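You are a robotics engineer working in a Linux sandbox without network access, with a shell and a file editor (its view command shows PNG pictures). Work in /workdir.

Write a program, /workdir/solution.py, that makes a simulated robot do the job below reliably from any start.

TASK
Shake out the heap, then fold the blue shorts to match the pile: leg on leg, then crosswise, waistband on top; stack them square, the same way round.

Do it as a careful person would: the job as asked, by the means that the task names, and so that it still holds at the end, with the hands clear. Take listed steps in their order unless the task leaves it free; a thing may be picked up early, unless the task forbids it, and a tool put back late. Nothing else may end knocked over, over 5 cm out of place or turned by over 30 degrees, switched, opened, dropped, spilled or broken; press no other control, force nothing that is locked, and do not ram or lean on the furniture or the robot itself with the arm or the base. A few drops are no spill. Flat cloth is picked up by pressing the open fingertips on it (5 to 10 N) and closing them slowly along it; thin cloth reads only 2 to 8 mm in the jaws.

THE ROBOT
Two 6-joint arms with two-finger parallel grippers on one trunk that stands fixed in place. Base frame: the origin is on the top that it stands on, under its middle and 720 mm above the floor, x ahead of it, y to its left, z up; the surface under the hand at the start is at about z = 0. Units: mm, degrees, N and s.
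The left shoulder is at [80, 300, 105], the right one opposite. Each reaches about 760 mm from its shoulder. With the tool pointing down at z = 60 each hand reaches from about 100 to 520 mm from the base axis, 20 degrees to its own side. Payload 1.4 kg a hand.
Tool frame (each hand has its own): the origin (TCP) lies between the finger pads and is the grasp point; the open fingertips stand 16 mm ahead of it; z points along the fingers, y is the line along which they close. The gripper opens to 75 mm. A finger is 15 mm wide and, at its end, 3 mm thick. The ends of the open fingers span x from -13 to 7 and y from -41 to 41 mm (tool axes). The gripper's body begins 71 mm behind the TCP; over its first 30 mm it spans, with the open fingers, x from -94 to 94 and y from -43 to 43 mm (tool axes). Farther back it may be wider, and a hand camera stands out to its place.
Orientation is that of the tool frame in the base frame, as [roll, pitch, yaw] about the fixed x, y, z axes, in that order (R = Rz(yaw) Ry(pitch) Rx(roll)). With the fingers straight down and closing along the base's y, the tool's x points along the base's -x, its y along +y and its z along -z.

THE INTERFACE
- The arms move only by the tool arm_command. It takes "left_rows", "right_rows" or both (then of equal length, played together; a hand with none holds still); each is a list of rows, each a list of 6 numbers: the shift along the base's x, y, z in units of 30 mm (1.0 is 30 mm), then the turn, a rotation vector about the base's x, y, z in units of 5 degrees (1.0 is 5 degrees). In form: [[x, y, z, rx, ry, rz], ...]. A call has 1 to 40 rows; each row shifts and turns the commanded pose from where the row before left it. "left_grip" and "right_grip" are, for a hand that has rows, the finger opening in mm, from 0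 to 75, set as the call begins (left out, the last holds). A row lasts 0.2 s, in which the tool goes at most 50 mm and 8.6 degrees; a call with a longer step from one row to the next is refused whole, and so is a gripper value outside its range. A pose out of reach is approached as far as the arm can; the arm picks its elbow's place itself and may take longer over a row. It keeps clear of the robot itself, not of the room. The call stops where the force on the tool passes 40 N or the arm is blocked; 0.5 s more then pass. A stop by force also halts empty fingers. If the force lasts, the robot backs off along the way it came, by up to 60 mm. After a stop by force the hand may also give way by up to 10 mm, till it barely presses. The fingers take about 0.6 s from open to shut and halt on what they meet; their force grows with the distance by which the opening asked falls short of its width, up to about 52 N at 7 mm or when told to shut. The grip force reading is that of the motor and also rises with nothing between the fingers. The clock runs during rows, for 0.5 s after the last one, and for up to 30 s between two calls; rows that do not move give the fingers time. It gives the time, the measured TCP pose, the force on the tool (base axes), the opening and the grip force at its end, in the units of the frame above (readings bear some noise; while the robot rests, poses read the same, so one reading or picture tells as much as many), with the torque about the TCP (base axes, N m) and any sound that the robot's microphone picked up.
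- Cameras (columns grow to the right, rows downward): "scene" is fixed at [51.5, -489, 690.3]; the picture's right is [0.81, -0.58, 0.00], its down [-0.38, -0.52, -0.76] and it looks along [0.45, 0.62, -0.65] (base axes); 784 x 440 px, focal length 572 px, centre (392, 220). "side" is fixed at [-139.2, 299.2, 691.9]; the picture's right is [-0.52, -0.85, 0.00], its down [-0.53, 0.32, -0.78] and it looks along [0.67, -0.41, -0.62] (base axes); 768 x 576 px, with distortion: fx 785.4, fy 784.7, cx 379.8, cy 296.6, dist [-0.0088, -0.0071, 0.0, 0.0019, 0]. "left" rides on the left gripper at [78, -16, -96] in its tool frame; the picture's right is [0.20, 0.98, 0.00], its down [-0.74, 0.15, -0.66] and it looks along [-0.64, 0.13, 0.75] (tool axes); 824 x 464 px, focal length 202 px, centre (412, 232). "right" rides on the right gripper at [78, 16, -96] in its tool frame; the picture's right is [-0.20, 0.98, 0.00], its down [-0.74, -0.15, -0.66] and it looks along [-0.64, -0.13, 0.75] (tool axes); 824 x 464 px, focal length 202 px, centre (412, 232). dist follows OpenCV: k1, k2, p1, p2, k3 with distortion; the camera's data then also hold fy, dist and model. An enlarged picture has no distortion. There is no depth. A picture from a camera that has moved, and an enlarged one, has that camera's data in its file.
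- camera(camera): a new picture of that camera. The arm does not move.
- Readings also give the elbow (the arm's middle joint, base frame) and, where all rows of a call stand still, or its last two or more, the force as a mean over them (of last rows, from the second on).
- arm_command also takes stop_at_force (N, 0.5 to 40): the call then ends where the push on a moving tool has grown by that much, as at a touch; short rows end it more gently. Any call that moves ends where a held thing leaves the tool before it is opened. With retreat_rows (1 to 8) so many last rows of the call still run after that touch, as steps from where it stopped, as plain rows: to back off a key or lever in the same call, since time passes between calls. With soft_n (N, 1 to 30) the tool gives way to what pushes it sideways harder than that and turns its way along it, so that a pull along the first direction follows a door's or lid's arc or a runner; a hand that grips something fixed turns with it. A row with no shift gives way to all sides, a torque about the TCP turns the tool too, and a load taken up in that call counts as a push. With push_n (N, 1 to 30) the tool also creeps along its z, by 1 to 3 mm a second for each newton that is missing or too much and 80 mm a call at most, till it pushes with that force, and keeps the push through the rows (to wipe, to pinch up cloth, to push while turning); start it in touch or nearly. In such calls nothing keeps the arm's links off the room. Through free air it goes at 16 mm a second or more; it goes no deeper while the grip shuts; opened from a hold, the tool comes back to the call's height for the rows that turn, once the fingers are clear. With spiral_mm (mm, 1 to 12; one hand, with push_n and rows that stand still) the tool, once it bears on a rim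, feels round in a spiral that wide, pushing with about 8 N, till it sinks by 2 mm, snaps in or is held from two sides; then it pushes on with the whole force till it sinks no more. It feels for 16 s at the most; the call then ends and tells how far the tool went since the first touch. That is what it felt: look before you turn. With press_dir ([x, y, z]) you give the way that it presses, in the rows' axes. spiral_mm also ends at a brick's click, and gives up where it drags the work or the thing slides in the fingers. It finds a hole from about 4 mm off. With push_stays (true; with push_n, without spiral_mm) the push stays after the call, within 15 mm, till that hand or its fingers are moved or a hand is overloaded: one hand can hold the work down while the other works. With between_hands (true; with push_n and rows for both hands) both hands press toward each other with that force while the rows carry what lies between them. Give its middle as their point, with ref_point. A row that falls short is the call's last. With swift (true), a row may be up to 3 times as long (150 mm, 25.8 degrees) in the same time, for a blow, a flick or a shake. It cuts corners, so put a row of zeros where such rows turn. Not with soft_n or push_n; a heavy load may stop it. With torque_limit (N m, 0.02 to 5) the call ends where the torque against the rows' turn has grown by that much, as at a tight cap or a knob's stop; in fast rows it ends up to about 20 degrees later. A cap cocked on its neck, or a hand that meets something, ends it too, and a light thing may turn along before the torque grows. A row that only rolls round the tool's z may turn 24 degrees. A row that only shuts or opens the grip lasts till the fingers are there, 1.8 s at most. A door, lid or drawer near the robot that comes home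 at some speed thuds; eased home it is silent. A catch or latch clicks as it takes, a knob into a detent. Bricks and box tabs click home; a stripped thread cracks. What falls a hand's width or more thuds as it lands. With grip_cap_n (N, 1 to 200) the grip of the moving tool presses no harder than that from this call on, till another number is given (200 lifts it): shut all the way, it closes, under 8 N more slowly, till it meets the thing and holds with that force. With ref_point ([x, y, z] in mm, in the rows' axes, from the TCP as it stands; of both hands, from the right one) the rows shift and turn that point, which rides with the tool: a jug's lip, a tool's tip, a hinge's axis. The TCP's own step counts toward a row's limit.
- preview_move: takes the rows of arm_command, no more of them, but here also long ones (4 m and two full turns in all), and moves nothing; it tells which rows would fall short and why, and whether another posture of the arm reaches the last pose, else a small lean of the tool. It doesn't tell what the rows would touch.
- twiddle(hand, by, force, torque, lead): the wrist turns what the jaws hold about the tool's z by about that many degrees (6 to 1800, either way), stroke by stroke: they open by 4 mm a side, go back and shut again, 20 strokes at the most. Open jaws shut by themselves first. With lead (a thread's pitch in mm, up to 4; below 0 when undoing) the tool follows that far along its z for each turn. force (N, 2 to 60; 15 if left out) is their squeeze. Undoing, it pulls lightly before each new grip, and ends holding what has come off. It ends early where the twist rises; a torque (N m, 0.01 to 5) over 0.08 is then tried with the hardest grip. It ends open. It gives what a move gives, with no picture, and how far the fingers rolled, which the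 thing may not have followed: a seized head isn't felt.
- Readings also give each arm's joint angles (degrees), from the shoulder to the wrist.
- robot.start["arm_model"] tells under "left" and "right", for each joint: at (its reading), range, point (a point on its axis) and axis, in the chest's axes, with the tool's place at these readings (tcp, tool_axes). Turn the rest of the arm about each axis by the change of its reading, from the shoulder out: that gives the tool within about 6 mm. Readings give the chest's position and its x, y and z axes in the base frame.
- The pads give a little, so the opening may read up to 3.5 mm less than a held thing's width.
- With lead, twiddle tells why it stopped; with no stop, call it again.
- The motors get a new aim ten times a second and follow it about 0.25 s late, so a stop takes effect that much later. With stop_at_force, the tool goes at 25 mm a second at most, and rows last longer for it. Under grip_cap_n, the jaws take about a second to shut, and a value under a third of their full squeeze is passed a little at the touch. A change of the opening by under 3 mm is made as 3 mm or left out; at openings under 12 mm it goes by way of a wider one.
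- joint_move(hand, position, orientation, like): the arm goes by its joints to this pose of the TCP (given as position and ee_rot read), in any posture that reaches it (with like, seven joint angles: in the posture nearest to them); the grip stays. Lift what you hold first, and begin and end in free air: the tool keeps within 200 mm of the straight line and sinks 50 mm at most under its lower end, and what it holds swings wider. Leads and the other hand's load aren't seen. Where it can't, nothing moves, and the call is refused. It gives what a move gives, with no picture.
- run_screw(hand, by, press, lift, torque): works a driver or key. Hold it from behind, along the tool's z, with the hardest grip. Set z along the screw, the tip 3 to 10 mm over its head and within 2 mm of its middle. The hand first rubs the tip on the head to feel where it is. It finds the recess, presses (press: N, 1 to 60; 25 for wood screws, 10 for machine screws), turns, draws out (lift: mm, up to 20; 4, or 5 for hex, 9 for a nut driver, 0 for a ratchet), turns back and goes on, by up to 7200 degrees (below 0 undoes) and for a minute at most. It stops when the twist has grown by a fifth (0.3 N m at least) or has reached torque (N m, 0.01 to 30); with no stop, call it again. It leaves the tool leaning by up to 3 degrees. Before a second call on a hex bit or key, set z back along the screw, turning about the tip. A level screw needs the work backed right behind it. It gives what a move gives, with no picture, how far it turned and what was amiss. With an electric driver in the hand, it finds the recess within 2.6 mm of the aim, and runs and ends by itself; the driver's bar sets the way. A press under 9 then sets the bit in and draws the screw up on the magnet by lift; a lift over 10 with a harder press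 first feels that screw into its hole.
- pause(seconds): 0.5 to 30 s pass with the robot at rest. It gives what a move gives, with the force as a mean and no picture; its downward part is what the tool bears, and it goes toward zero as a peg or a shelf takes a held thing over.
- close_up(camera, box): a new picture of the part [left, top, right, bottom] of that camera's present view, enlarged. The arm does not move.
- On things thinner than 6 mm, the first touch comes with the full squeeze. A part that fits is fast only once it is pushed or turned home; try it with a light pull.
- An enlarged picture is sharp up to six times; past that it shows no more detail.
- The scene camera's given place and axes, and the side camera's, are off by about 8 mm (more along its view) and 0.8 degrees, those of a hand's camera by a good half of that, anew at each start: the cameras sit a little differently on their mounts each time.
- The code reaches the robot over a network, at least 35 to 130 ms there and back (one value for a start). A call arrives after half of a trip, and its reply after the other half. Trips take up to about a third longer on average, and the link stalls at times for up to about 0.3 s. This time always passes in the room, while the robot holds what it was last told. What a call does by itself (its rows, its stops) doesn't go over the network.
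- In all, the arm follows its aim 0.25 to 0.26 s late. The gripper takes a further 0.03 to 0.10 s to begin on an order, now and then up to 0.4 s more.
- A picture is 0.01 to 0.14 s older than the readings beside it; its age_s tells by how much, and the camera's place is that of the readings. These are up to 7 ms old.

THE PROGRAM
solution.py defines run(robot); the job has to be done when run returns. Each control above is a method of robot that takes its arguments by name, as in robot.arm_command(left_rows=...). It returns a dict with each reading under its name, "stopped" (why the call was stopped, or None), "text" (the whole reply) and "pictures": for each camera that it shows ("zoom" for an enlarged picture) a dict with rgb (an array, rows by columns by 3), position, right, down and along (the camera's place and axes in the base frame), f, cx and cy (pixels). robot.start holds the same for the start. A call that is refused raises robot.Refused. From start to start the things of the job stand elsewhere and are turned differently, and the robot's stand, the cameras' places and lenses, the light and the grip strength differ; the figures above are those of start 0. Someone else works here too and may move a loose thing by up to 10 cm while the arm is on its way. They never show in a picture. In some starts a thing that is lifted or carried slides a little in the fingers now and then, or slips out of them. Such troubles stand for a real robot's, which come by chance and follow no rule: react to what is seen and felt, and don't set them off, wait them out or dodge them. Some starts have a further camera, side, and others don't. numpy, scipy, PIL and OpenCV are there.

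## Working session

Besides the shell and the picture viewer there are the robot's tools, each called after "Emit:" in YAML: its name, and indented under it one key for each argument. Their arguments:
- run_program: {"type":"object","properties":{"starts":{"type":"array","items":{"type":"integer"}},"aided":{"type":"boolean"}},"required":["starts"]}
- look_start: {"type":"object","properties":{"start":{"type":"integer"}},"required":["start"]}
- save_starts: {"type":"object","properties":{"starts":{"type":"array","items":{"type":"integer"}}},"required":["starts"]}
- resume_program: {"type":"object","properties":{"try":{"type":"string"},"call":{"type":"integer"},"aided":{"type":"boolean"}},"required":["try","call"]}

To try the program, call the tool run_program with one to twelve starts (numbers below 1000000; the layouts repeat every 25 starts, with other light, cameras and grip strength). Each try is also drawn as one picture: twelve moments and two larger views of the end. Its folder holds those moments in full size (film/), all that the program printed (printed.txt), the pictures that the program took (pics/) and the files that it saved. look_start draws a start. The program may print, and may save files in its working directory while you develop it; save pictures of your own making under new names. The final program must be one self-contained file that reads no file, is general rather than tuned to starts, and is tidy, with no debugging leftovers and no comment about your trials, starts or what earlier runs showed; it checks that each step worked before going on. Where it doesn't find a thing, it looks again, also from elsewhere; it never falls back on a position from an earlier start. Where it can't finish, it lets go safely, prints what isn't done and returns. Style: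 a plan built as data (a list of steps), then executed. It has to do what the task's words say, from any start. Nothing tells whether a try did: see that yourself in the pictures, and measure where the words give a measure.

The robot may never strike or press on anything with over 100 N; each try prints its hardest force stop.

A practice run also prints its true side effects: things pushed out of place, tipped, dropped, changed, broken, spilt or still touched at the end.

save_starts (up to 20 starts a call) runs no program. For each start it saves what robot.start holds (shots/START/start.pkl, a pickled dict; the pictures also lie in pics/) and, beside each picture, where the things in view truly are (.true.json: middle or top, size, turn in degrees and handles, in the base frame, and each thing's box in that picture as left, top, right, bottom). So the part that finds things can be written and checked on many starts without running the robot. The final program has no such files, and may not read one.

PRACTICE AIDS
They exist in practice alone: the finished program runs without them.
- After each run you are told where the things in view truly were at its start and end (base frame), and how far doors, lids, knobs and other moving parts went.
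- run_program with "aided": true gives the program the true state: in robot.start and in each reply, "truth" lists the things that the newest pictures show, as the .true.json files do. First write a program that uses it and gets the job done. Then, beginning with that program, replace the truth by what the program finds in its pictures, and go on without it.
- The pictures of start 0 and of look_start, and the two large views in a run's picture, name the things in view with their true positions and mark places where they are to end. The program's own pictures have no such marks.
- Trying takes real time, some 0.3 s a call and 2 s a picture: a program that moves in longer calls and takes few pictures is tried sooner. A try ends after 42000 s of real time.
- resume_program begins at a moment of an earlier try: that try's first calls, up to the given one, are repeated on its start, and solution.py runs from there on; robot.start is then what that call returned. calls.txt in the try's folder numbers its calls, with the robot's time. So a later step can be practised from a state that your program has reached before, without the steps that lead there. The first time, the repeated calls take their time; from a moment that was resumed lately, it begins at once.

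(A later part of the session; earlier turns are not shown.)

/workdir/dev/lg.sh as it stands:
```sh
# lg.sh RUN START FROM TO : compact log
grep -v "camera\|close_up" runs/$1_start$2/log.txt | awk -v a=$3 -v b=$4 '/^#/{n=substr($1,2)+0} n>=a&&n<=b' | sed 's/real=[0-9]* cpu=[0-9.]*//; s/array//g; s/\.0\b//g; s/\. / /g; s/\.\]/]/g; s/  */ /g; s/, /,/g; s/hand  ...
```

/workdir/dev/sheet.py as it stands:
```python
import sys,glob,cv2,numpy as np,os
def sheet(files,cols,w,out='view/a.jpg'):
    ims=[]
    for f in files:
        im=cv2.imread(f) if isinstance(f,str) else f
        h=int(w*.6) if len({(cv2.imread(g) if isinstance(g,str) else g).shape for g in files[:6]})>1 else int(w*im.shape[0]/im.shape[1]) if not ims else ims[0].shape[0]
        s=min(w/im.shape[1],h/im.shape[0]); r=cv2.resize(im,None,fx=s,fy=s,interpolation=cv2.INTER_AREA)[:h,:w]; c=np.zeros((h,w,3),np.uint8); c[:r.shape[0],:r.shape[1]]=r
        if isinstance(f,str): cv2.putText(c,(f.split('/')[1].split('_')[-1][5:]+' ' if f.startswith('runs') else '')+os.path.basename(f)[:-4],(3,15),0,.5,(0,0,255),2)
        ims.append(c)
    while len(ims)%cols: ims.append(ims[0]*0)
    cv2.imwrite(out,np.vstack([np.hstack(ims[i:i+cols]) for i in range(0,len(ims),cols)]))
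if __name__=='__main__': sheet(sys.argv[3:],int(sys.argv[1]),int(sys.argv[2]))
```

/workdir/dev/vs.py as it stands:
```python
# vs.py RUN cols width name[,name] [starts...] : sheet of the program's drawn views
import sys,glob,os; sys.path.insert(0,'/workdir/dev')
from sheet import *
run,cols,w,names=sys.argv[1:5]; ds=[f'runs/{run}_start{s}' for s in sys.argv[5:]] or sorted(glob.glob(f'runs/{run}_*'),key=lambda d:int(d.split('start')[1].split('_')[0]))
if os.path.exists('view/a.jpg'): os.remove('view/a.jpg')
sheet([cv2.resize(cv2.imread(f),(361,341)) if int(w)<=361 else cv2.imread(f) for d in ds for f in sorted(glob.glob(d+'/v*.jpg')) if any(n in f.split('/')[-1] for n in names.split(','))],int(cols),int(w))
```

View /workdir/view/a.jpg

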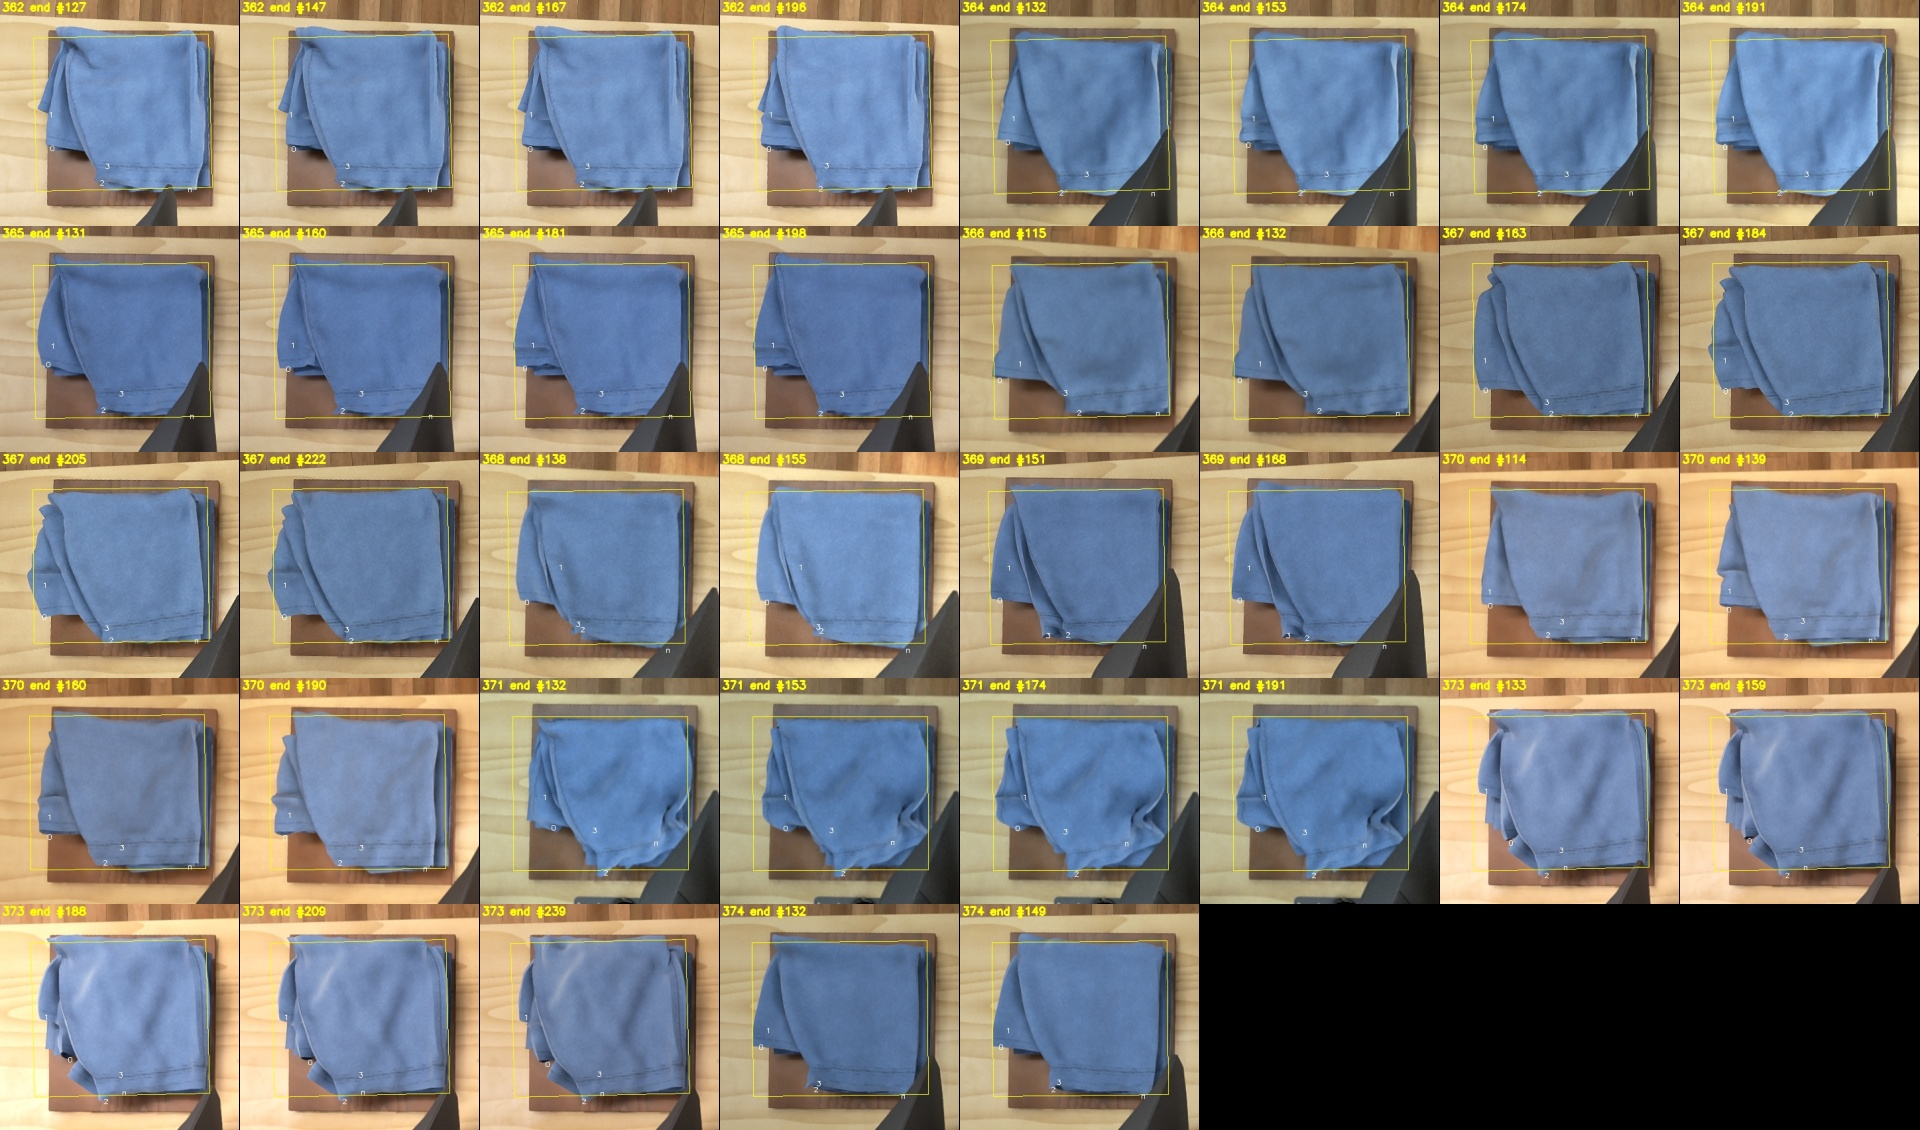

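```bash
cd /workdir; python3 dev/vs.py 037 6 320 heap,first,pair,MI,half 371 373 367 368; sh dev/lg.sh 037 373 0 400 | grep -v "camera\|shift" | cut -c1-220 | head -80
```

```text
#1 t=3.5 14 {'left_grip': 75,'right_grip': 75} L[280 477 323] F[1 0 2] w75/0 R[280 -521 346] F[-1 -1 1] w75/0 n[377 274 1] 
#2 t=4.3 1 L[281 477 324] F[0 -0 2] w75/0 R[281 -521 347] F[0 -1 1] w75/0 n[377 274 1] 
#5 t=6.9 9 {'left_grip': 75,'right_grip': 75} L[412 297 403] F[-2 -1 -2] w75/0 R[251 -176 483] F[-0 -0 -2] w75/0 n[377 274 1] 
#6 t=7.7 1 L[412 296 403] F[-1 -1 -1] w75/0 R[252 -178 483] F[-0 -0 -2] w75/0 n[377 274 1] 
#9 t=9.7 6 {'left_grip': 75,'right_grip': 75} L[248 176 487] F[-0 2 -1] w75/0 R[414 -297 409] F[0 -1 -0] w75/0 n[377 274 1] 
#10 t=10.5 1 L[248 182 488] F[0 0 1] w75/0 R[413 -295 413] F[-0 -0 1] w75/0 n[377 274 1] 
pile Frame(origin=([302 ,-425.6]),angle=np.float64(-1.327734027584853)) 0.9670218163368848
pinch 0 [[-18,1,128,36,-3,-10],[-30,-10,80,80,0,0]] {0: (([320.,218.,0]),-6,-6)}
#15 t=16.5 10 {'left_grip': 38} L[291 221 76] F[0 0 1] w38/0 R[294 -426 275] F[0 0 2] w75/0 n[377 274 1] 
#17 t=17.8 3 L[306 221 48] F[1 -1 2] w38/0 R[292 -430 275] F[1 0 1] w75/0 n[377 274 1] 
#18 t=18.6 1 L[308 220 41] F[1 0 1] w38/0 R[292 -430 275] F[0 -0 2] w75/0 n[377 274 1] 
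#19 t=20.2 5 L[306 220 18] F[-3 -2 17] w38/0 R[292 -430 275] F[0 -0 1] w75/0 n[377 274 1] 
#20 t=22.8 1 {'grip_cap_n': 25,'left_grip': 0} L[309 227 18] F[-4 1 20] w6.9/33 R[292 -430 275] F[1 -1 1] w75/0 n[378 277 2] 
#21 t=23.6 1 {'grip_cap_n': 200,'left_grip': 0} L[309 227 18] F[-4 1 18] w6.9/33 R[292 -430 275] F[1 -0 2] w75/0 n[378 277 2] 
TRY 7 {0: (1.5,38,6.9,([-7.1,9.7,1.7]))}
#22 t=24.6 2 L[309 227 25] F[1 -0 0] w6.2/29 R[292 -430 275] F[0 -0 2] w75/0 n[378 277 2] 
#23 t=26.4 5 L[295 264 26] F[0 0 -0] w4.8/58 R[292 -430 275] F[0 -1 1] w75/0 n[375 293 2] 
pinch 0.1 [[12,-5,137,39,25,-12],[57,61,36,64,7,27]] {1: (([359.,152.,0]),31,28)}
#24 t=29.6 11 {'right_grip': 50} L[292 263 29] F[2 -1 2] w4.7/58 R[327 146 69] F[-0 1 -3] w50.1/0 n[370 295 2] 
#25 t=31 4 L[296 260 31] F[-0 -1 2] w4.7/58 R[335 146 28] F[2 4 1] w50.1/0 n[370 295 2] 
#26 t=31.9 1 L[296 260 31] F[0 -2 2] w4.7/58 R[344 152 43] F[1 3 0] w50.1/0 n[370 295 2] 
#27 t=32.7 1 L[296 260 31] F[-1 -1 1] w4.7/58 R[344 152 42] F[1 1 -1] w50.1/0 n[370 295 2] 
#28 t=34.3 5 L[296 268 30] F[-0 -2 2] w4.7/58 R[344 148 22] F[-3 -4 4] w49.9/0 n[370 297 2] 
#29 t=37.3 1 {'grip_cap_n': 25,'right_grip': 0} L[296 268 30] F[0 -1 2] w5.3/27 R[343 151 22] F[-1 -1 5] w4.2/28 n[370 298 2] 
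#30 t=38.1 1 {'grip_cap_n': 200,'right_grip': 0} L[296 268 30] F[-1 -1 2] w4.7/58 R[343 151 22] F[-2 -0 4] w3.4/58 n[370 298 2] 
TRY 7 {1: (1.5,50,3.4,([-6.4,-3.1,4 ]))}
#31 t=39.5 4 L[294 262 28] F[1 0 3] w4.7/58 R[341 151 39] F[1 1 -1] w3.4/58 n[370 298 2] 
#32 t=43.6 16 {} L[385 256 542] F[0 -4 -3] w4.5/58 R[381 -3 535] F[0 6 -0] w3.4/59 n[376 187 495] 
#33 t=46.6 12 {} L[377 256 555] F[-0 -5 -2] w4.5/58 R[379 -5 540] F[-0 6 -2] w3.2/58 n[367 183 510] 
span 290 248
#34 t=53.2 28 {} L[203 205 31] F[1 -1 1] w4.4/58 R[191 -32 32] F[2 2 0] w3.1/58 n[190 132 2] 
#35 t=54.6 4 L[197 162 28] F[2 1 1] w4.4/58 R[196 -44 48] F[2 1 0] w3/58 n[192 106 31] 
#36 t=55.6 1 {'left_grip': 45,'right_grip': 45} L[195 156 29] F[1 -1 1] w44.5/0 R[194 -47 48] F[0 2 0] w45.1/0 n[194 107 32] 
#37 t=57.3 5 L[190 153 89] F[-1 0 0] w44.5/0 R[190 -54 103] F[-0 -1 -0] w45.1/0 n[191 107 29] 
#38 t=60.6 12 {'left_grip': 75,'right_grip': 75} L[254 179 487] F[-0 0 -1] w75/0 R[413 -293 403] F[-1 1 -2] w75/0 n[191 107 29] 
#39 t=61.4 1 L[254 180 487] F[0 -1 -1] w75/0 R[413 -293 403] F[-2 0 -2] w75/0 n[191 107 29] 
pinch 0.1 [[-30,-14,141,50,4,60],[65,15,112,49,-2,-27]] {0: (([227.,233.,0]),-90,-90),1: (([205.,-45.,0]),90,90)}
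#44 t=67.2 16 {'left_grip': 40,'right_grip': 40} L[227 236 76] F[1 1 0] w40/0 R[194 -40 80] F[0 -0 1] w40/0 n[191 107 29] 
#47 t=68.7 3 L[227 236 47] F[-0 -0 -0] w40/0 R[198 -39 49] F[0 0 1] w40/0 n[191 107 29] 
#48 t=69.5 1 L[228 232 42] F[0 0 0] w40/0 R[201 -38 40] F[1 -0 0] w40/0 n[191 107 29] 
#49 t=71.1 5 L[223 234 16] F[-1 -1 11] w39.9/0 R[201 -41 19] F[-2 -0 11] w39.9/0 n[191 107 29] 
#50 t=74.2 1 {'grip_cap_n': 25,'left_grip': 0,'right_grip': 0} L[233 232 16] F[-1 -0 12] w4.9/23 R[210 -40 19] F[-0 1 14] w4.2/25 n[188 108 25] 
#51 t=75 1 {'grip_cap_n': 200,'left_grip': 0,'right_grip': 0} L[233 232 16] F[-0 -0 12] w3.6/58 R[210 -40 19] F[0 -1 14] w3.4/58 n[188 108 25] 
TRY 7 {0: (1.5,40,3.6,([5.8,-0.2,0 ])),1: (1.5,40,3.4,([10.6,-1.3,2.5]))}
#52 t=76.2 3 L[236 232 54] F[0 -1 -2] w3.5/58 R[213 -41 50] F[-0 1 -1] w3.4/58 n[186 108 21] 
#53 t=80.2 14 {} L[385 292 551] F[-1 -1 -3] w3.5/58 R[376 -46 555] F[-0 2 -0] w3.2/58 n[339 132 509] 
#54 t=81.4 3 L[394 303 544] F[0 -5 -1] w3.5/58 R[386 -49 546] F[-0 6 1] w3.2/58 n[358 135 507] 
#55 t=84.8 12 {} L[388 302 552] F[-0 -4 -2] w3.5/58 R[369 -50 554] F[1 3 -0] w3.2/58 n[344 135 512] 
span 390 344
#56 t=91.4 28 {} L[198 298 34] F[0 -0 1] w3.4/58 R[189 -35 29] F[0 2 1] w3.2/58 n[184 129 6] 
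#58 t=95.8 15 {} L[387 301 548] F[-1 -3 -3] w3.4/58 R[377 -50 542] F[-0 4 -1] w3.2/58 n[346 134 505] 
#59 t=98 8 {} L[386 300 558] F[-0 -5 -2] w3.4/58 R[375 -56 556] F[0 5 -1] w3.2/58 n[349 131 520] 
span 390 347
#60 t=106.2 36 {} L[178 297 34] F[1 -2 0] w3.2/58 R[175 -37 39] F[0 2 0] w3.1/58 n[170 130 6] 
#61 t=107.2 1 {'left_grip': 45,'right_grip': 45} L[182 302 33] F[0 -0 -0] w45.1/0 R[174 -39 36] F[-1 -0 1] w44.9/0 n[171 130 2] 
#62 t=109.6 8 L[182 312 88] F[0 -0 -1] w45.1/0 R[170 -49 86] F[-0 0 -2] w44.9/0 n[171 130 2] 
#63 t=113.9 17 {'left_grip': 75,'right_grip': 75} L[251 179 482] F[1 -0 -1] w75/0 R[421 -300 396] F[-0 1 -1] w74.8/0 n[171 130 2] 
#64 t=114.7 1 L[251 179 482] F[-0 1 -0] w75/0 R[420 -300 396] F[1 1 -1] w74.8/0 n[171 130 2] 
legs [234 219]
hems [483.4 150.7] [488.8 101 ]
pinch 0 [[-22,43,70,66,1,53],[-30,-10,80,80,0,0]] {0: (([467.,173.,0]),-75,-74)}
#69 t=119.2 13 {'left_grip': 40} L[464 172 84] F[-0 -0 1] w40/0 R[292 -427 275] F[1 0 2] w74.8/0 n[171 130 2] 
#71 t=120.6 3 L[466 172 55] F[-1 -1 2] w40/0 R[291 -429 275] F[1 -0 1] w74.8/0 n[171 130 2] 
#72 t=121.3 1 L[469 171 38] F[-1 -0 1] w40/0 R[291 -429 275] F[1 -0 1] w74.8/0 n[171 130 2] 
#73 t=122.2 1 L[468 172 35] F[1 -0 1] w40/0 R[291 -429 275] F[1 -0 0] w74.8/0 n[171 130 2] 
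#74 t=123.8 5 L[464 173 16] F[0 -2 15] w40/0 R[290 -429 275] F[1 1 1] w74.8/0 n[171 130 2] 
#75 t=126.3 1 {'grip_cap_n': 25,'left_grip': 0} L[462 175 16] F[-0 -0 12] w6.1/23 R[290 -429 275] F[1 -0 2] w74.8/0 n[171 130 2] 
#76 t=127.1 1 {'grip_cap_n': 200,'left_grip': 0} L[462 175 16] F[0 -1 12] w6.1/23 R[290 -429 275] F[1 -1 1] w74.8/0 n[171 130 2] 
TRY 7 {0: (1.5,40,6.1,([-6.3,3.2,0.4]))}
#77 t=128.8 3 L[460 177 26] F[2 -0 -0] w3.2/58 R[290 -429 275] F[1 -1 1] w74.8/0 n[171 130 2] 
#78 t=130.1 3 L[465 141 39] F[-2 1 -0] w3.2/58 R[290 -429 275] F[1 -0 1] w74.8/0 n[173 131 2] 
#79 t=130.8 1 L[465 138 29] F[-3 2 -0] w3.2/58 R[290 -429 275] F[-0 -0 1] w74.8/0 n[173 131 2] 
#80 t=131.8 1 {'left_grip': 30} L[466 136 30] F[-4 2 -1] w30.2/0 R[290 -429 275] F[1 -1 1] w74.8/0 n[173 131 2] 
#81 t=133.4 4 L[471 131 84] F[-2 1 -1] w30.2/0 R[290 -429 274] F[1 -0 1] w74.8/0 n[173 131 2] 
#82 t=136.8 14 {'left_grip': 75,'right_grip': 75} L[247 180 489] F[0 1 -0] w74.8/0 R[412 -296 401] F[-1 1 -2] w74.8/0 n[173 131 2] 
#83 t=137.6 1 L[248 180 490] F[1 2 -0] w74.8/0 R[413 -296 403] F[-1 0 -2] w74.8/0 n[173 131 2] 
hems [483.9 117.8] [483.9 117.8]
pinch 5.6 [[-56,-12,142,32,-22,-50],[50,65,30,61,18,39]] {0: (([228.,121.,0]),0,-2),1: (([460.,118.,0]),0,6)}
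#88 t=142.6 11 {'left_grip': 60,'right_grip': 75} L[216 121 72] F[-1 -1 1] w59.7/0 R[440 124 76] F[0 1 2] w74.8/0 n[173 131 2] 
#91 t=144.2 3 L[218 121 45] F[0 0 0] w59.7/0 R[448 121 54] F[-1 -2 0] w74.8/0 n[173 131 2] 
```

View /workdir/view/a.jpg

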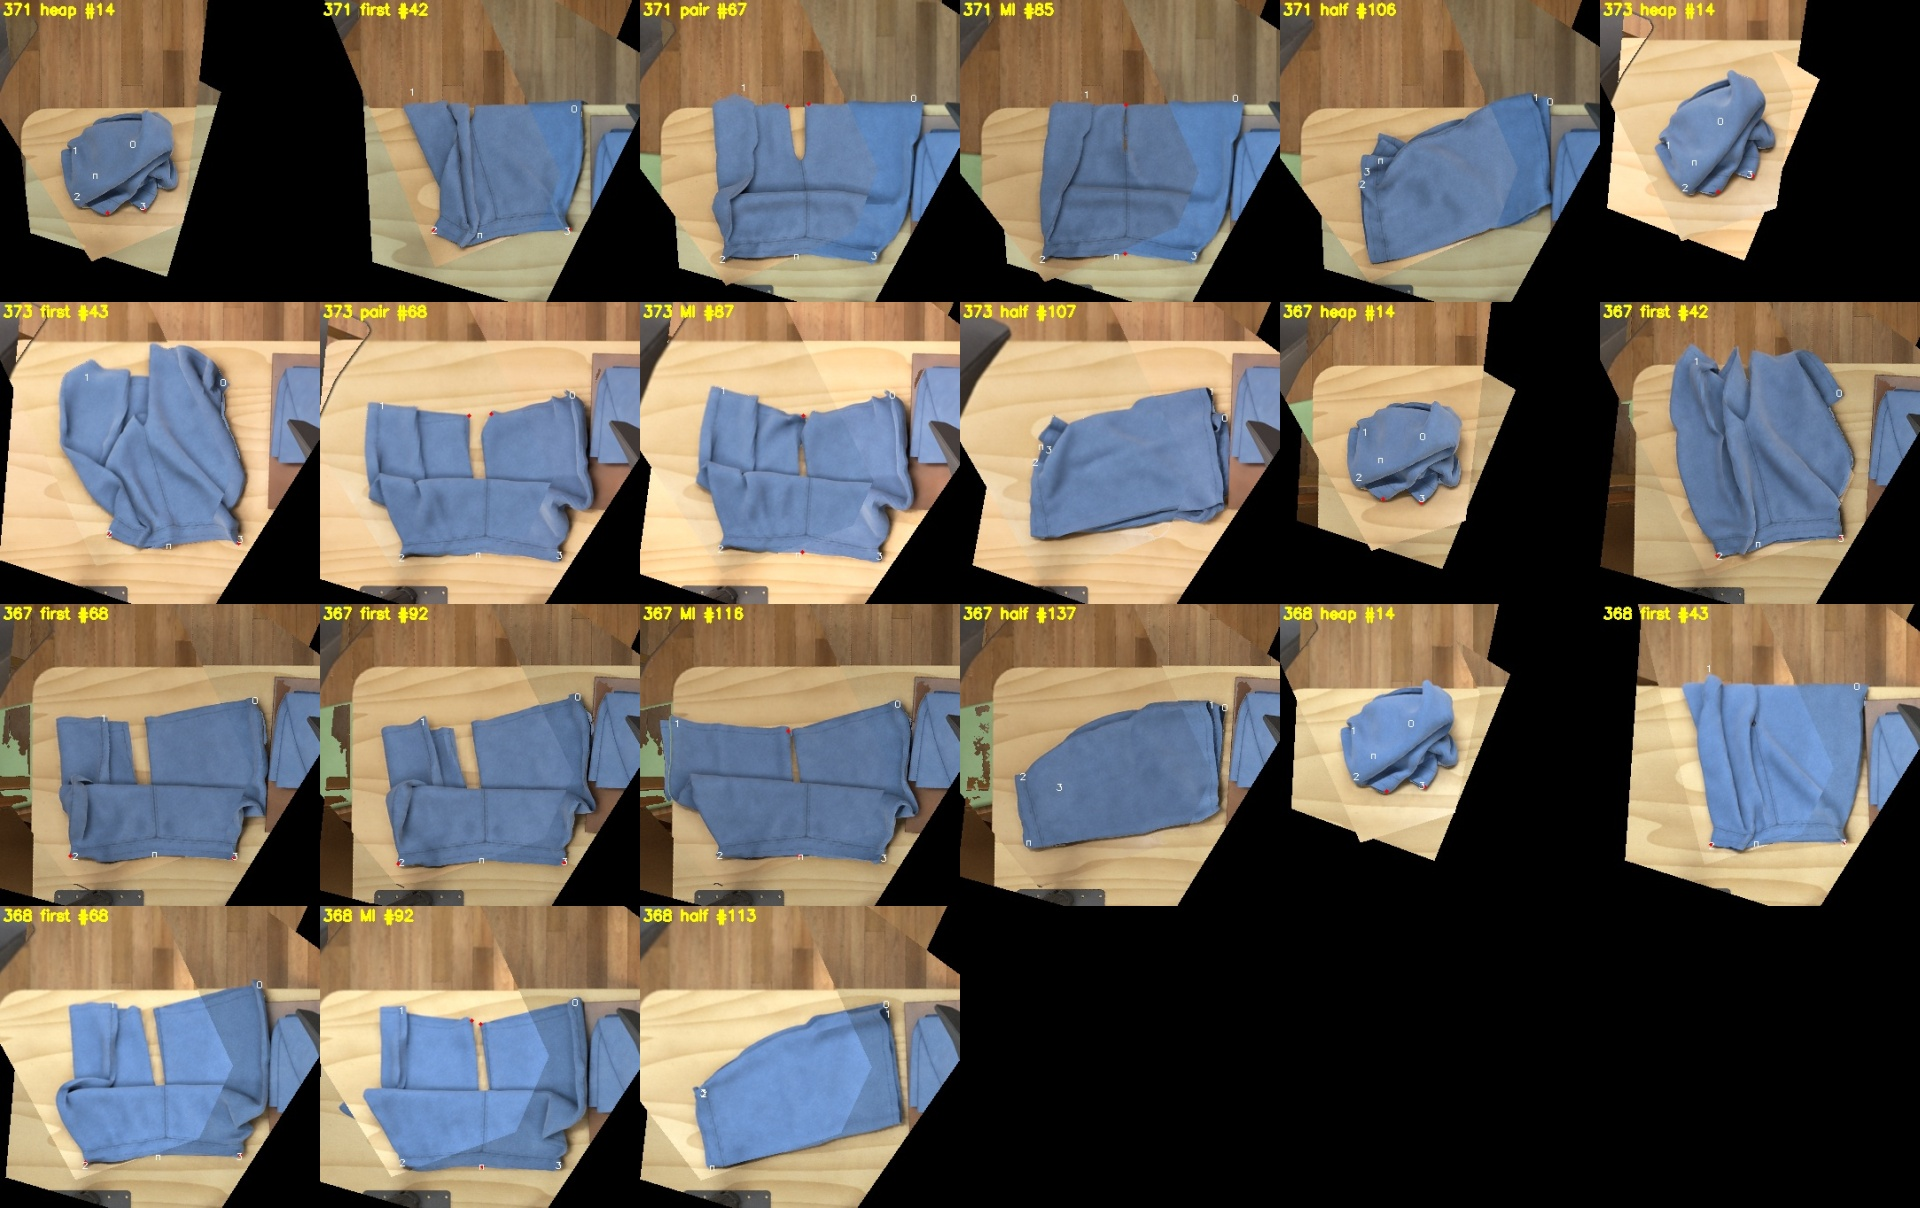

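```bash
cd /workdir; cat src/a_head.py src/f_shapes.py src/g_hands.py; cat dev/vs.py dev/lg.sh
```

```text
"""Shake out a heap of shorts, fold them like those on the pile and stack them there.

Lengths are in mm and angles in degrees, in the robot's base frame. Hands are numbered:
0 is the left one and 1 the right one.
"""
import itertools
import re
from dataclasses import dataclass, replace

import cv2
import numpy as np
from scipy.spatial.distance import cdist
from scipy.spatial.transform import Rotation

HANDS = ("left", "right")
UP = np.array([0.0, 0.0, 1.0])


class Trouble(Exception):
    """A step did not work."""


def unit(v):
    v = np.asarray(v, float)
    return v / np.maximum(np.linalg.norm(v, axis=-1, keepdims=True), 1e-9)


def norm(v):
    return np.linalg.norm(v, axis=-1)


def wrap(angle):
    return (angle + 180) % 360 - 180


def heading(v):
    return np.degrees(np.arctan2(v[..., 1], v[..., 0]))


def along(angle):
    return np.stack([np.cos(np.radians(angle)), np.sin(np.radians(angle))], -1)


def at(point, z):
    return np.array([point[0], point[1], z], float)


def spin(axis, angle):
    """Rotation matrices about the x (0), y (1) or z (2) axis."""
    c, s = np.cos(np.radians(angle)), np.sin(np.radians(angle))
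    i, j = (axis + 1) % 3, (axis + 2) % 3
    turn = np.zeros(np.shape(angle) + (3, 3))
    turn[..., axis, axis] = 1
    turn[..., i, i] = turn[..., j, j] = c
    turn[..., j, i], turn[..., i, j] = s, -s
    return turn


# ---------------------------------------------------------------------------- the shorts' shapes

WAIST = 370.0  # the width of the flat waistband
# Outlines from the middle of the waistband: along the centre fold, then to the left of it.
HALVED = np.array([[0, 0], [290, 0], [470, 40], [470, 285], [275, 268], [45, 192], [0, 190]])
FOLDED = np.array([[0, 0], [268, 0], [268, 266], [70, 286], [70, 205], [45, 192], [0, 190]])
MIDDLE = np.array([136, 145])  # of the folded shorts


@dataclass
class Frame:
    origin: np.ndarray
    angle: float

    def place(self, local):
        return self.origin + np.asarray(local) @ along(self.angle + np.array([0, 90]))

    def local(self, points):
        return (points[..., :2] - self.origin) @ along(self.angle + np.array([0, 90])).T


def filled(grid, polygon):
    cells = np.rint(grid.cells(polygon)[:, ::-1] * 16).astype(np.int32)
    return cv2.fillPoly(np.zeros(grid.shape, np.uint8), [cells], 1, shift=4) > 0


def fit(view, shape, angles=range(0, 360, 30)):
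    """The frame that lays a shape on the cloth of a view, and the share that they overlap."""
    moments = cv2.moments(np.float32(shape))
    middle = np.array([moments["m10"], moments["m01"]]) / moments["m00"]
    sides = np.roll(shape, -1, 0) - shape
    normals, fits = along(heading(sides) - 90), []
    outline = view.outline[view.grid.read(grown(view.open, -3), view.outline)]
    for angle in angles:
        frame = Frame(view.points.mean(0) - Frame(0, angle).place(middle), angle)
        for scale in (60, 40, 30, 20, 15, 10, 7, 5, 5, 5):
            line = frame.local(outline[::3])
            t = np.clip(((line[:, None] - shape) * sides).sum(-1) / norm(sides) ** 2, 0, 1)
            gaps = norm(line[:, None] - shape - t[..., None] * sides)
            normal, weight = normals[gaps.argmin(1)], 1 / (1 + (gaps.min(1) / scale) ** 2)
            off = ((line - shape[gaps.argmin(1)]) * normal).sum(1)
            slope = np.c_[normal, line[:, 0] * normal[:, 1] - line[:, 1] * normal[:, 0]]
            step = np.linalg.lstsq(slope * weight[:, None], off * weight, rcond=None)[0]
            frame = Frame(frame.place(step[:2]), wrap(frame.angle + np.degrees(step[2])))
        mask = filled(view.grid, frame.place(shape)) & view.open
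        fits.append((frame, (mask & view.cloth).sum() / (mask | view.cloth).sum()))
    return max(fits, key=lambda pair: pair[1])


def depths(line):
    """How far inside its hull each point of an outline lies."""
    hull = cv2.convexHull(np.float32(line))
    return np.array([cv2.pointPolygonTest(hull, tuple(p), True) for p in line])


def heap_holds(view):
    """The corner that juts farthest out of a heap, and the tip of the next pleat on its left.

    Each is given as a point of the outline and the direction out of the heap there.
    """
    depth, found = depths(view.outline), []
    for tip, outward in view.corners():
        order = (norm(view.outline - tip).argmin() - np.arange(len(depth))) % len(depth)
        notches = depth[order] - depth[order[0]]
        pleat = view.outline[np.roll(order, -notches[:35].argmax())]
        bulge = pleat[:50] @ along(heading(pleat[50] - pleat[0]) + 90)
        edge = pleat[:50][bulge > bulge.max() - 2].mean(0)
        forth = along(heading(pleat[47] - pleat[34]) + 90)
        found.append((min(notches[:35].max(), notches[-35:].max()), (tip, outward), (edge, forth)))
    if not found:
        raise Trouble("the heap shows no corner")
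    return max(found, key=lambda holds: holds[0])[1:]


def waistband(view):
    """For each point of the outline, whether the waistband's two seams run along inside it."""
    line = view.outline
    tangents = heading(np.roll(line, -8, 0) - np.roll(line, 8, 0))[::3, None] + [-12, -6, 0, 6, 12]
    depth, aside = np.mgrid[2:62, -16:17:2][..., None]
    patches = (line[::3, None, None, None] + depth * along(tangents + 90)[:, :, None, None]
               + aside * along(tangents)[:, :, None, None])
    points = np.insert(patches, 2, 10, axis=-1).reshape(len(tangents), -1, 3)
    clearness = 0
    for picture in view.pictures:
        rgb, seen = picture.sample(points)
        shade = np.log(rgb[..., 1:].sum(-1) + 10).reshape(patches.shape[:-1]).mean(-1)
        blue = seen & (blueness(rgb) - picture.wood_blue > 0.3)
        blue = blue.reshape(patches.shape[:-1]).all(-1)
        outer, inner = shade[..., :-6], shade[..., 6:]
        seam = np.minimum(outer, inner) - shade[..., 3:-3] - 0.3 * abs(outer - inner)
        faint = np.max([(seam * blue[..., :-6])[..., k:k - 22] for k in range(8)], 0)
        clearness = np.maximum(clearness, np.minimum(seam[..., 22:], 2 * faint).max((1, 2)))
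    smooth = np.median([np.roll(clearness, k) for k in range(-2, 3)], 0)
    return np.repeat(smooth > 0.025, 3)[:len(line)]


def waistband_ends(view, near):
    """Both ends of the waistband as far as it shows, best near a point; and the way it runs there.

    Seen from outside the cloth, the first is its left end, and it runs to the right.
    """
    line = view.outline
    found = np.flatnonzero(waistband(view))
    if len(found) < 15:
        raise Trouble("the waistband does not show")
    gaps = np.diff(found, append=found[0] + len(line))
    found = np.unwrap(np.roll(found, -1 - gaps.argmax()), period=len(line)).astype(int)
    found = found[0] + (found - found[0]) % len(line)
    pieces = np.split(found, 1 + np.flatnonzero(np.diff(found) > 7))
    found = np.concatenate([p for p in pieces if 4 * len(p) > max(map(len, pieces))])
    stretches = np.split(found, 1 + np.flatnonzero(np.diff(found) > 30))
    best = max(stretches, key=lambda s: 4 * len(s) - norm(line[s % len(line)] - near).min())
    ends = []
    for last, way in ((best[0], -1), (best[-1], 1)):
        beyond = line[(last + way * np.arange(-20, 22)) % len(line)]
        outward = heading(beyond[18] - beyond[0])
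        tip = beyond[15:][(beyond[15:] @ along(outward - 50 * way)).argmax()]
        ends.append((tip, outward + 90 * (1 - way)))
    return ends


def waist_corners(view, frame):
    """The left and the right end of the waistband, in a frame along the legs."""
    line = frame.local(view.outline)
    near = line[:, 0] < line[:, 0].min() + 75
    sharpness = np.clip(180 - view.bends()[1], 0, 100)[near, None]
    return view.outline[near][(line[near] @ [[-1, -1], [1.15, -0.9]] + sharpness / 5).argmax(0)]


def waist_middle(view, left, right):
    """The middle of the waistband's edge.

    As far as an end of the waistband may be tucked in, the centre seam tells where its middle is.
    """
    waist = Frame((left + right) / 2, heading(left - right) - 90)
    line = waist.local(view.outline)
    line = line[line[:, 0] < 70]
    sides = np.arange(-70, 71)
    edge = np.c_[line[abs(line[:, 1:] - sides).argmin(0), 0], sides]
    grid = Grid(waist.place([90, 0]), 100, 1.0, waist.angle)
    ways = np.arange(8, 80, 2)[:, None, None] * along(np.arange(-12, 13)) + [42, 0]
    seams = grid.read(view.lines(grid), waist.place(edge[:, None, None] + ways))
    clearness = np.percentile(seams, 30, axis=1).max(1)
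    best = (np.sqrt(clearness) / (1 + (sides / 50) ** 2)).argmax()
    tucked = max(0, int(WAIST - norm(left - right)) // 2)
    return waist.place(edge[np.clip(best, 70 - tucked, 70 + tucked)])


def inner_hem_corners(view, frame, join):
    """The left and the right leg's corner at the gap between them, in a frame along the legs.

    Where no gap shows, both are the end of the clearest crease near the side that join gives.
    """
    line = frame.local(view.outline)
    hems = (line[:, 0] > 280) & (abs(line[:, 1]) < 80)
    if not hems.any():
        raise Trouble("the legs do not lie out")
    gap = np.roll(line, -(depths(line) * hems).argmax(), 0)
    left, right = gap[:120], gap[-120:]
    left, right = left[(left @ [1, -0.8]).argmax()], right[(right @ [1, 0.8]).argmax()]
    if min(left[0], right[0]) > gap[0, 0] + 60:
        return left, right
    ends = line[hems]
    ways = np.arange(10, 80, 2)[:, None, None] * along(np.arange(156, 205, 2))
    seams = view.creases(frame.place(ends[:, None, None] + ways))
    clearness = np.percentile(seams, 35, axis=1).max(1) / (1 + ((ends[:, 1] - join) / 40) ** 2)
    return (ends[clearness.argmax()],) * 2


def leg_widths(view, frame, join):
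    """How wide the left and the right leg lie at their hems."""
    left, right = inner_hem_corners(view, frame, join)
    line = frame.local(view.outline)
    sides = line[line[:, 0] > min(left[0], right[0]) - 50, 1]
    return sides.max() - left[1], right[1] - sides.min()
# ---------------------------------------------------------------------------- handling cloth

@dataclass
class Pinch:
    point: np.ndarray
    ridge: float           # heading of the ridge that the jaws are to raise
    opening: float
    roll: float = 0.0      # by how much the wrist will have to roll afterwards
    lean: tuple = (0, 0)
    drift: tuple = (0, 0)  # how far the hand moves while the jaws shut
    least: float = 1.5     # what the jaws read at least when they have all the layers
    either_way: bool = True  # whether the hand may also face the other way along the ridge


def from_outside(edge, outward, depth, opening):
    """A pinch so far inside an edge, with the hand leaning out to spare what lies behind it."""
    return Pinch(edge - depth * outward, heading(outward), opening, lean=-0.33 * outward)


def moved(aims, shift):
    return {h: replace(aim, point=aim.point + shift) for h, aim in aims.items()}


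def drawn_back(aims, height):
    return {h: replace(aim, point=aim.point - height * at(aim.lean, -1)) for h, aim in aims.items()}


class Hands:
    """Pinches, carries, shakes and lets go of cloth."""

    def __init__(self, arms, eyes):
        self.arms, self.eyes, self.planner = arms, eyes, arms.planner
        self.held = {}    # for each hand that holds cloth, where it took it
        self.twist = {}   # each hand's yaw against the line from the right hand to the left one
        self.lifts = 0    # how often the cloth has been taken up to be carried
        self.last = np.zeros(2)  # where it was last let go
        self.doubted = False     # the cells that it covered before it seemed to have moved

    def stance(self, pinches, z):
        """The cost, the posture and the aims of the best way to make these pinches."""
        kept = {h: self.arms.aim(h) for h in self.held if h not in pinches}
        rest = np.array([self.arms.q[h] if h in kept else PARKED[h] for h in (0, 1)])
        ways, turns = [], [(0, 180) if p.either_way else (0,) for p in pinches.values()]
        for tilt, *flips in itertools.product((0, 35), *turns):
            aims = {h: Aim(at(p.point, z), wrap(p.ridge + flip), 1, p.lean)
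                    for (h, p), flip in zip(pinches.items(), flips)}
            q = self.planner.solve(self.planner.afresh(rest, aims, tilt), {**aims, **kept}, rest)
            faults, wishes = self.planner.cost(q, aims)
            rolls = sum((max(0, abs(q[h, 5] + p.roll) - 90) / 15) ** 2 for h, p in pinches.items())
            ways.append((5 * faults + wishes + rolls, q, aims, kept))
        return min(ways, key=lambda way: way[0])

    def pinch(self, view, pinches, lift=40):
        arms = self.arms
        cost, q, aims, kept = self.stance(pinches, view.z - 3)
        log("pinch", round(cost, 1), q.round().tolist(), {h: (a.point.round(), round(a.yaw), round(facing(arms.body(q)[1][h]))) for h, a in aims.items()})
        if cost > 150:
            raise Trouble("the cloth is out of reach")
        arms.travel(self.planner.solve(q, {**kept, **drawn_back(aims, 55)}),
                    {h: float(p.opening) for h, p in pinches.items()})
        if not kept:
            self.check_place(view, pinches)
        arms.carry([{**kept, **drawn_back(aims, 25)}], 25, keep_bias=True)
        arms.settle(aims, 2, 2)
        if any(norm(arms.tips()[h] - aim.point) > 20 for h, aim in drawn_back(aims, 25).items()):
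            raise Trouble("a hand did not get to the cloth")
        thin = aims
        for force in (7, 4, 4):
            arms.press(thin, force)
            self.shut({h: pinches[h] for h in thin}, aims)
            log("TRY", force, {h: (pinches[h].least, round(pinches[h].opening), arms.width(h), arms.tips()[h] - aims[h].point) for h in thin})
            thin = {h: aims[h] for h in thin if arms.width(h) < pinches[h].least}
            if not thin:
                break
            arms.wait(1, {h: float(pinches[h].opening) for h in thin})
        self.held.update({h: arms.tips()[h, :2] for h in aims})
        if thin:
            self.release()
            raise Trouble("the jaws did not catch all of the cloth")
        lifted = {h: replace(aims[h], point=at(self.held[h], view.z + lift)) for h in aims}
        self.twist = {h: arms.aim(h).yaw - heading(np.subtract(*arms.tips())) for h in (0, 1)}
        self.lifts += lift > 30
        self.carry([{**kept, **lifted}], 30)

    def check_place(self, view, pinches):
        """Sees from close by that the cloth has not moved, unless a second look has shown that."""
        doubted, self.doubted = self.doubted, False
        if (view.cloth ^ doubted).sum() > 0.06 * view.cloth.sum():
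            if any(bared(self.eyes.take(h), view, p.point) > 1200 for h, p in pinches.items()):
                self.doubted = view.cloth
                raise Trouble("the cloth no longer lies where it was seen")

    def shut(self, pinches, aims):
        """Shuts the jaws slowly along the cloth, then squeezes it."""
        arms, grips = self.arms, dict.fromkeys(pinches, 0)
        goal = {h: replace(aims[h], point=aims[h].point + at(p.drift, 0))
                for h, p in pinches.items() if np.any(p.drift)}
        arms.play(arms.route([goal], 5) if goal else [arms.q], grips, grip_cap_n=25)
        arms.wait(1, grips, grip_cap_n=200)

    def check(self):
        for h in self.held:
            if not 0.8 < self.arms.width(h) < 40:
                raise Trouble(f"the {HANDS[h]} hand holds no cloth")

    def carry(self, stops, step=40):
        self.arms.carry(stops, step)
        self.check()

    def span(self):
        return norm(np.subtract(*self.arms.tips()))

    def both(self, middle, span, angle=90.0, lean=(0, 0)):
        """Aims for both hands, the left one lying at that heading from the right one."""
        half = at(along(angle) * span / 2, 0)
        return {h: Aim(middle + side * half, self.twist[h] + angle, lean=lean)
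                for h, side in enumerate((1, -1))}

    def shake(self, aims, times, stroke):
        top = self.arms.q
        low = self.planner.solve(top, moved(aims, stroke), rounds=15)
        self.arms.play([low, low, top, top] * times, swift=True)
        self.check()

    def release(self, opening=45, strokes=None):
        """Opens the jaws and lifts them, after a stroke that smooths out what they gathered."""
        aims, self.held = {h: self.arms.aim(h) for h in self.held}, {}
        if aims:
            self.last = np.mean([aim.point[:2] for aim in aims.values()], 0)
            self.arms.wait(1, dict.fromkeys(aims, opening))
            for h, stroke in enumerate(strokes or []):
                aims[h].point = aims[h].point + stroke
            self.arms.carry([aims, moved(aims, 65 * UP)], keep_bias=True)

    def pat(self, point, z):
        """Presses lightly on cloth at that height, with the hand that gets there best."""
        ways = [self.stance({h: Pinch(point, heading(point - BASES[h, :2]), 40)}, z)
                for h in (0, 1)]
        cost, q, aims, _ = min(ways, key=lambda way: way[0])
        if cost > 150:
            raise Trouble("the cloth is out of reach")
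        self.arms.travel(self.planner.solve(q, moved(aims, 70 * UP)), dict.fromkeys(aims, 40), 170)
        self.arms.press(aims, 4)
        self.arms.carry([moved(aims, 80 * UP)], keep_bias=True)
# vs.py RUN cols width name[,name] [starts...] : sheet of the program's drawn views
import sys,glob,os; sys.path.insert(0,'/workdir/dev')
from sheet import *
run,cols,w,names=sys.argv[1:5]; ds=[f'runs/{run}_start{s}' for s in sys.argv[5:]] or sorted(glob.glob(f'runs/{run}_*'),key=lambda d:int(d.split('start')[1].split('_')[0]))
if os.path.exists('view/a.jpg'): os.remove('view/a.jpg')
sheet([cv2.resize(cv2.imread(f),(361,341)) if int(w)<=361 else cv2.imread(f) for d in ds for f in sorted(glob.glob(d+'/v*.jpg')) if any(n in f.split('/')[-1] for n in names.split(','))],int(cols),int(w))
# lg.sh RUN START FROM TO : compact log
grep -v "camera\|close_up" runs/$1_start$2/log.txt | awk -v a=$3 -v b=$4 '/^#/{n=substr($1,2)+0} n>=a&&n<=b' | sed 's/real=[0-9]* cpu=[0-9.]*//; s/array//g; s/\.0\b//g; s/\. / /g; s/\.\]/]/g; s/  */ /g; s/, /,/g; s/hand out of reach,approached as far as the arm can: row [0-9]* //g; s/.swift.: True,\?//; s/\[ /[/g' | cut -c1-${5:-190}
```

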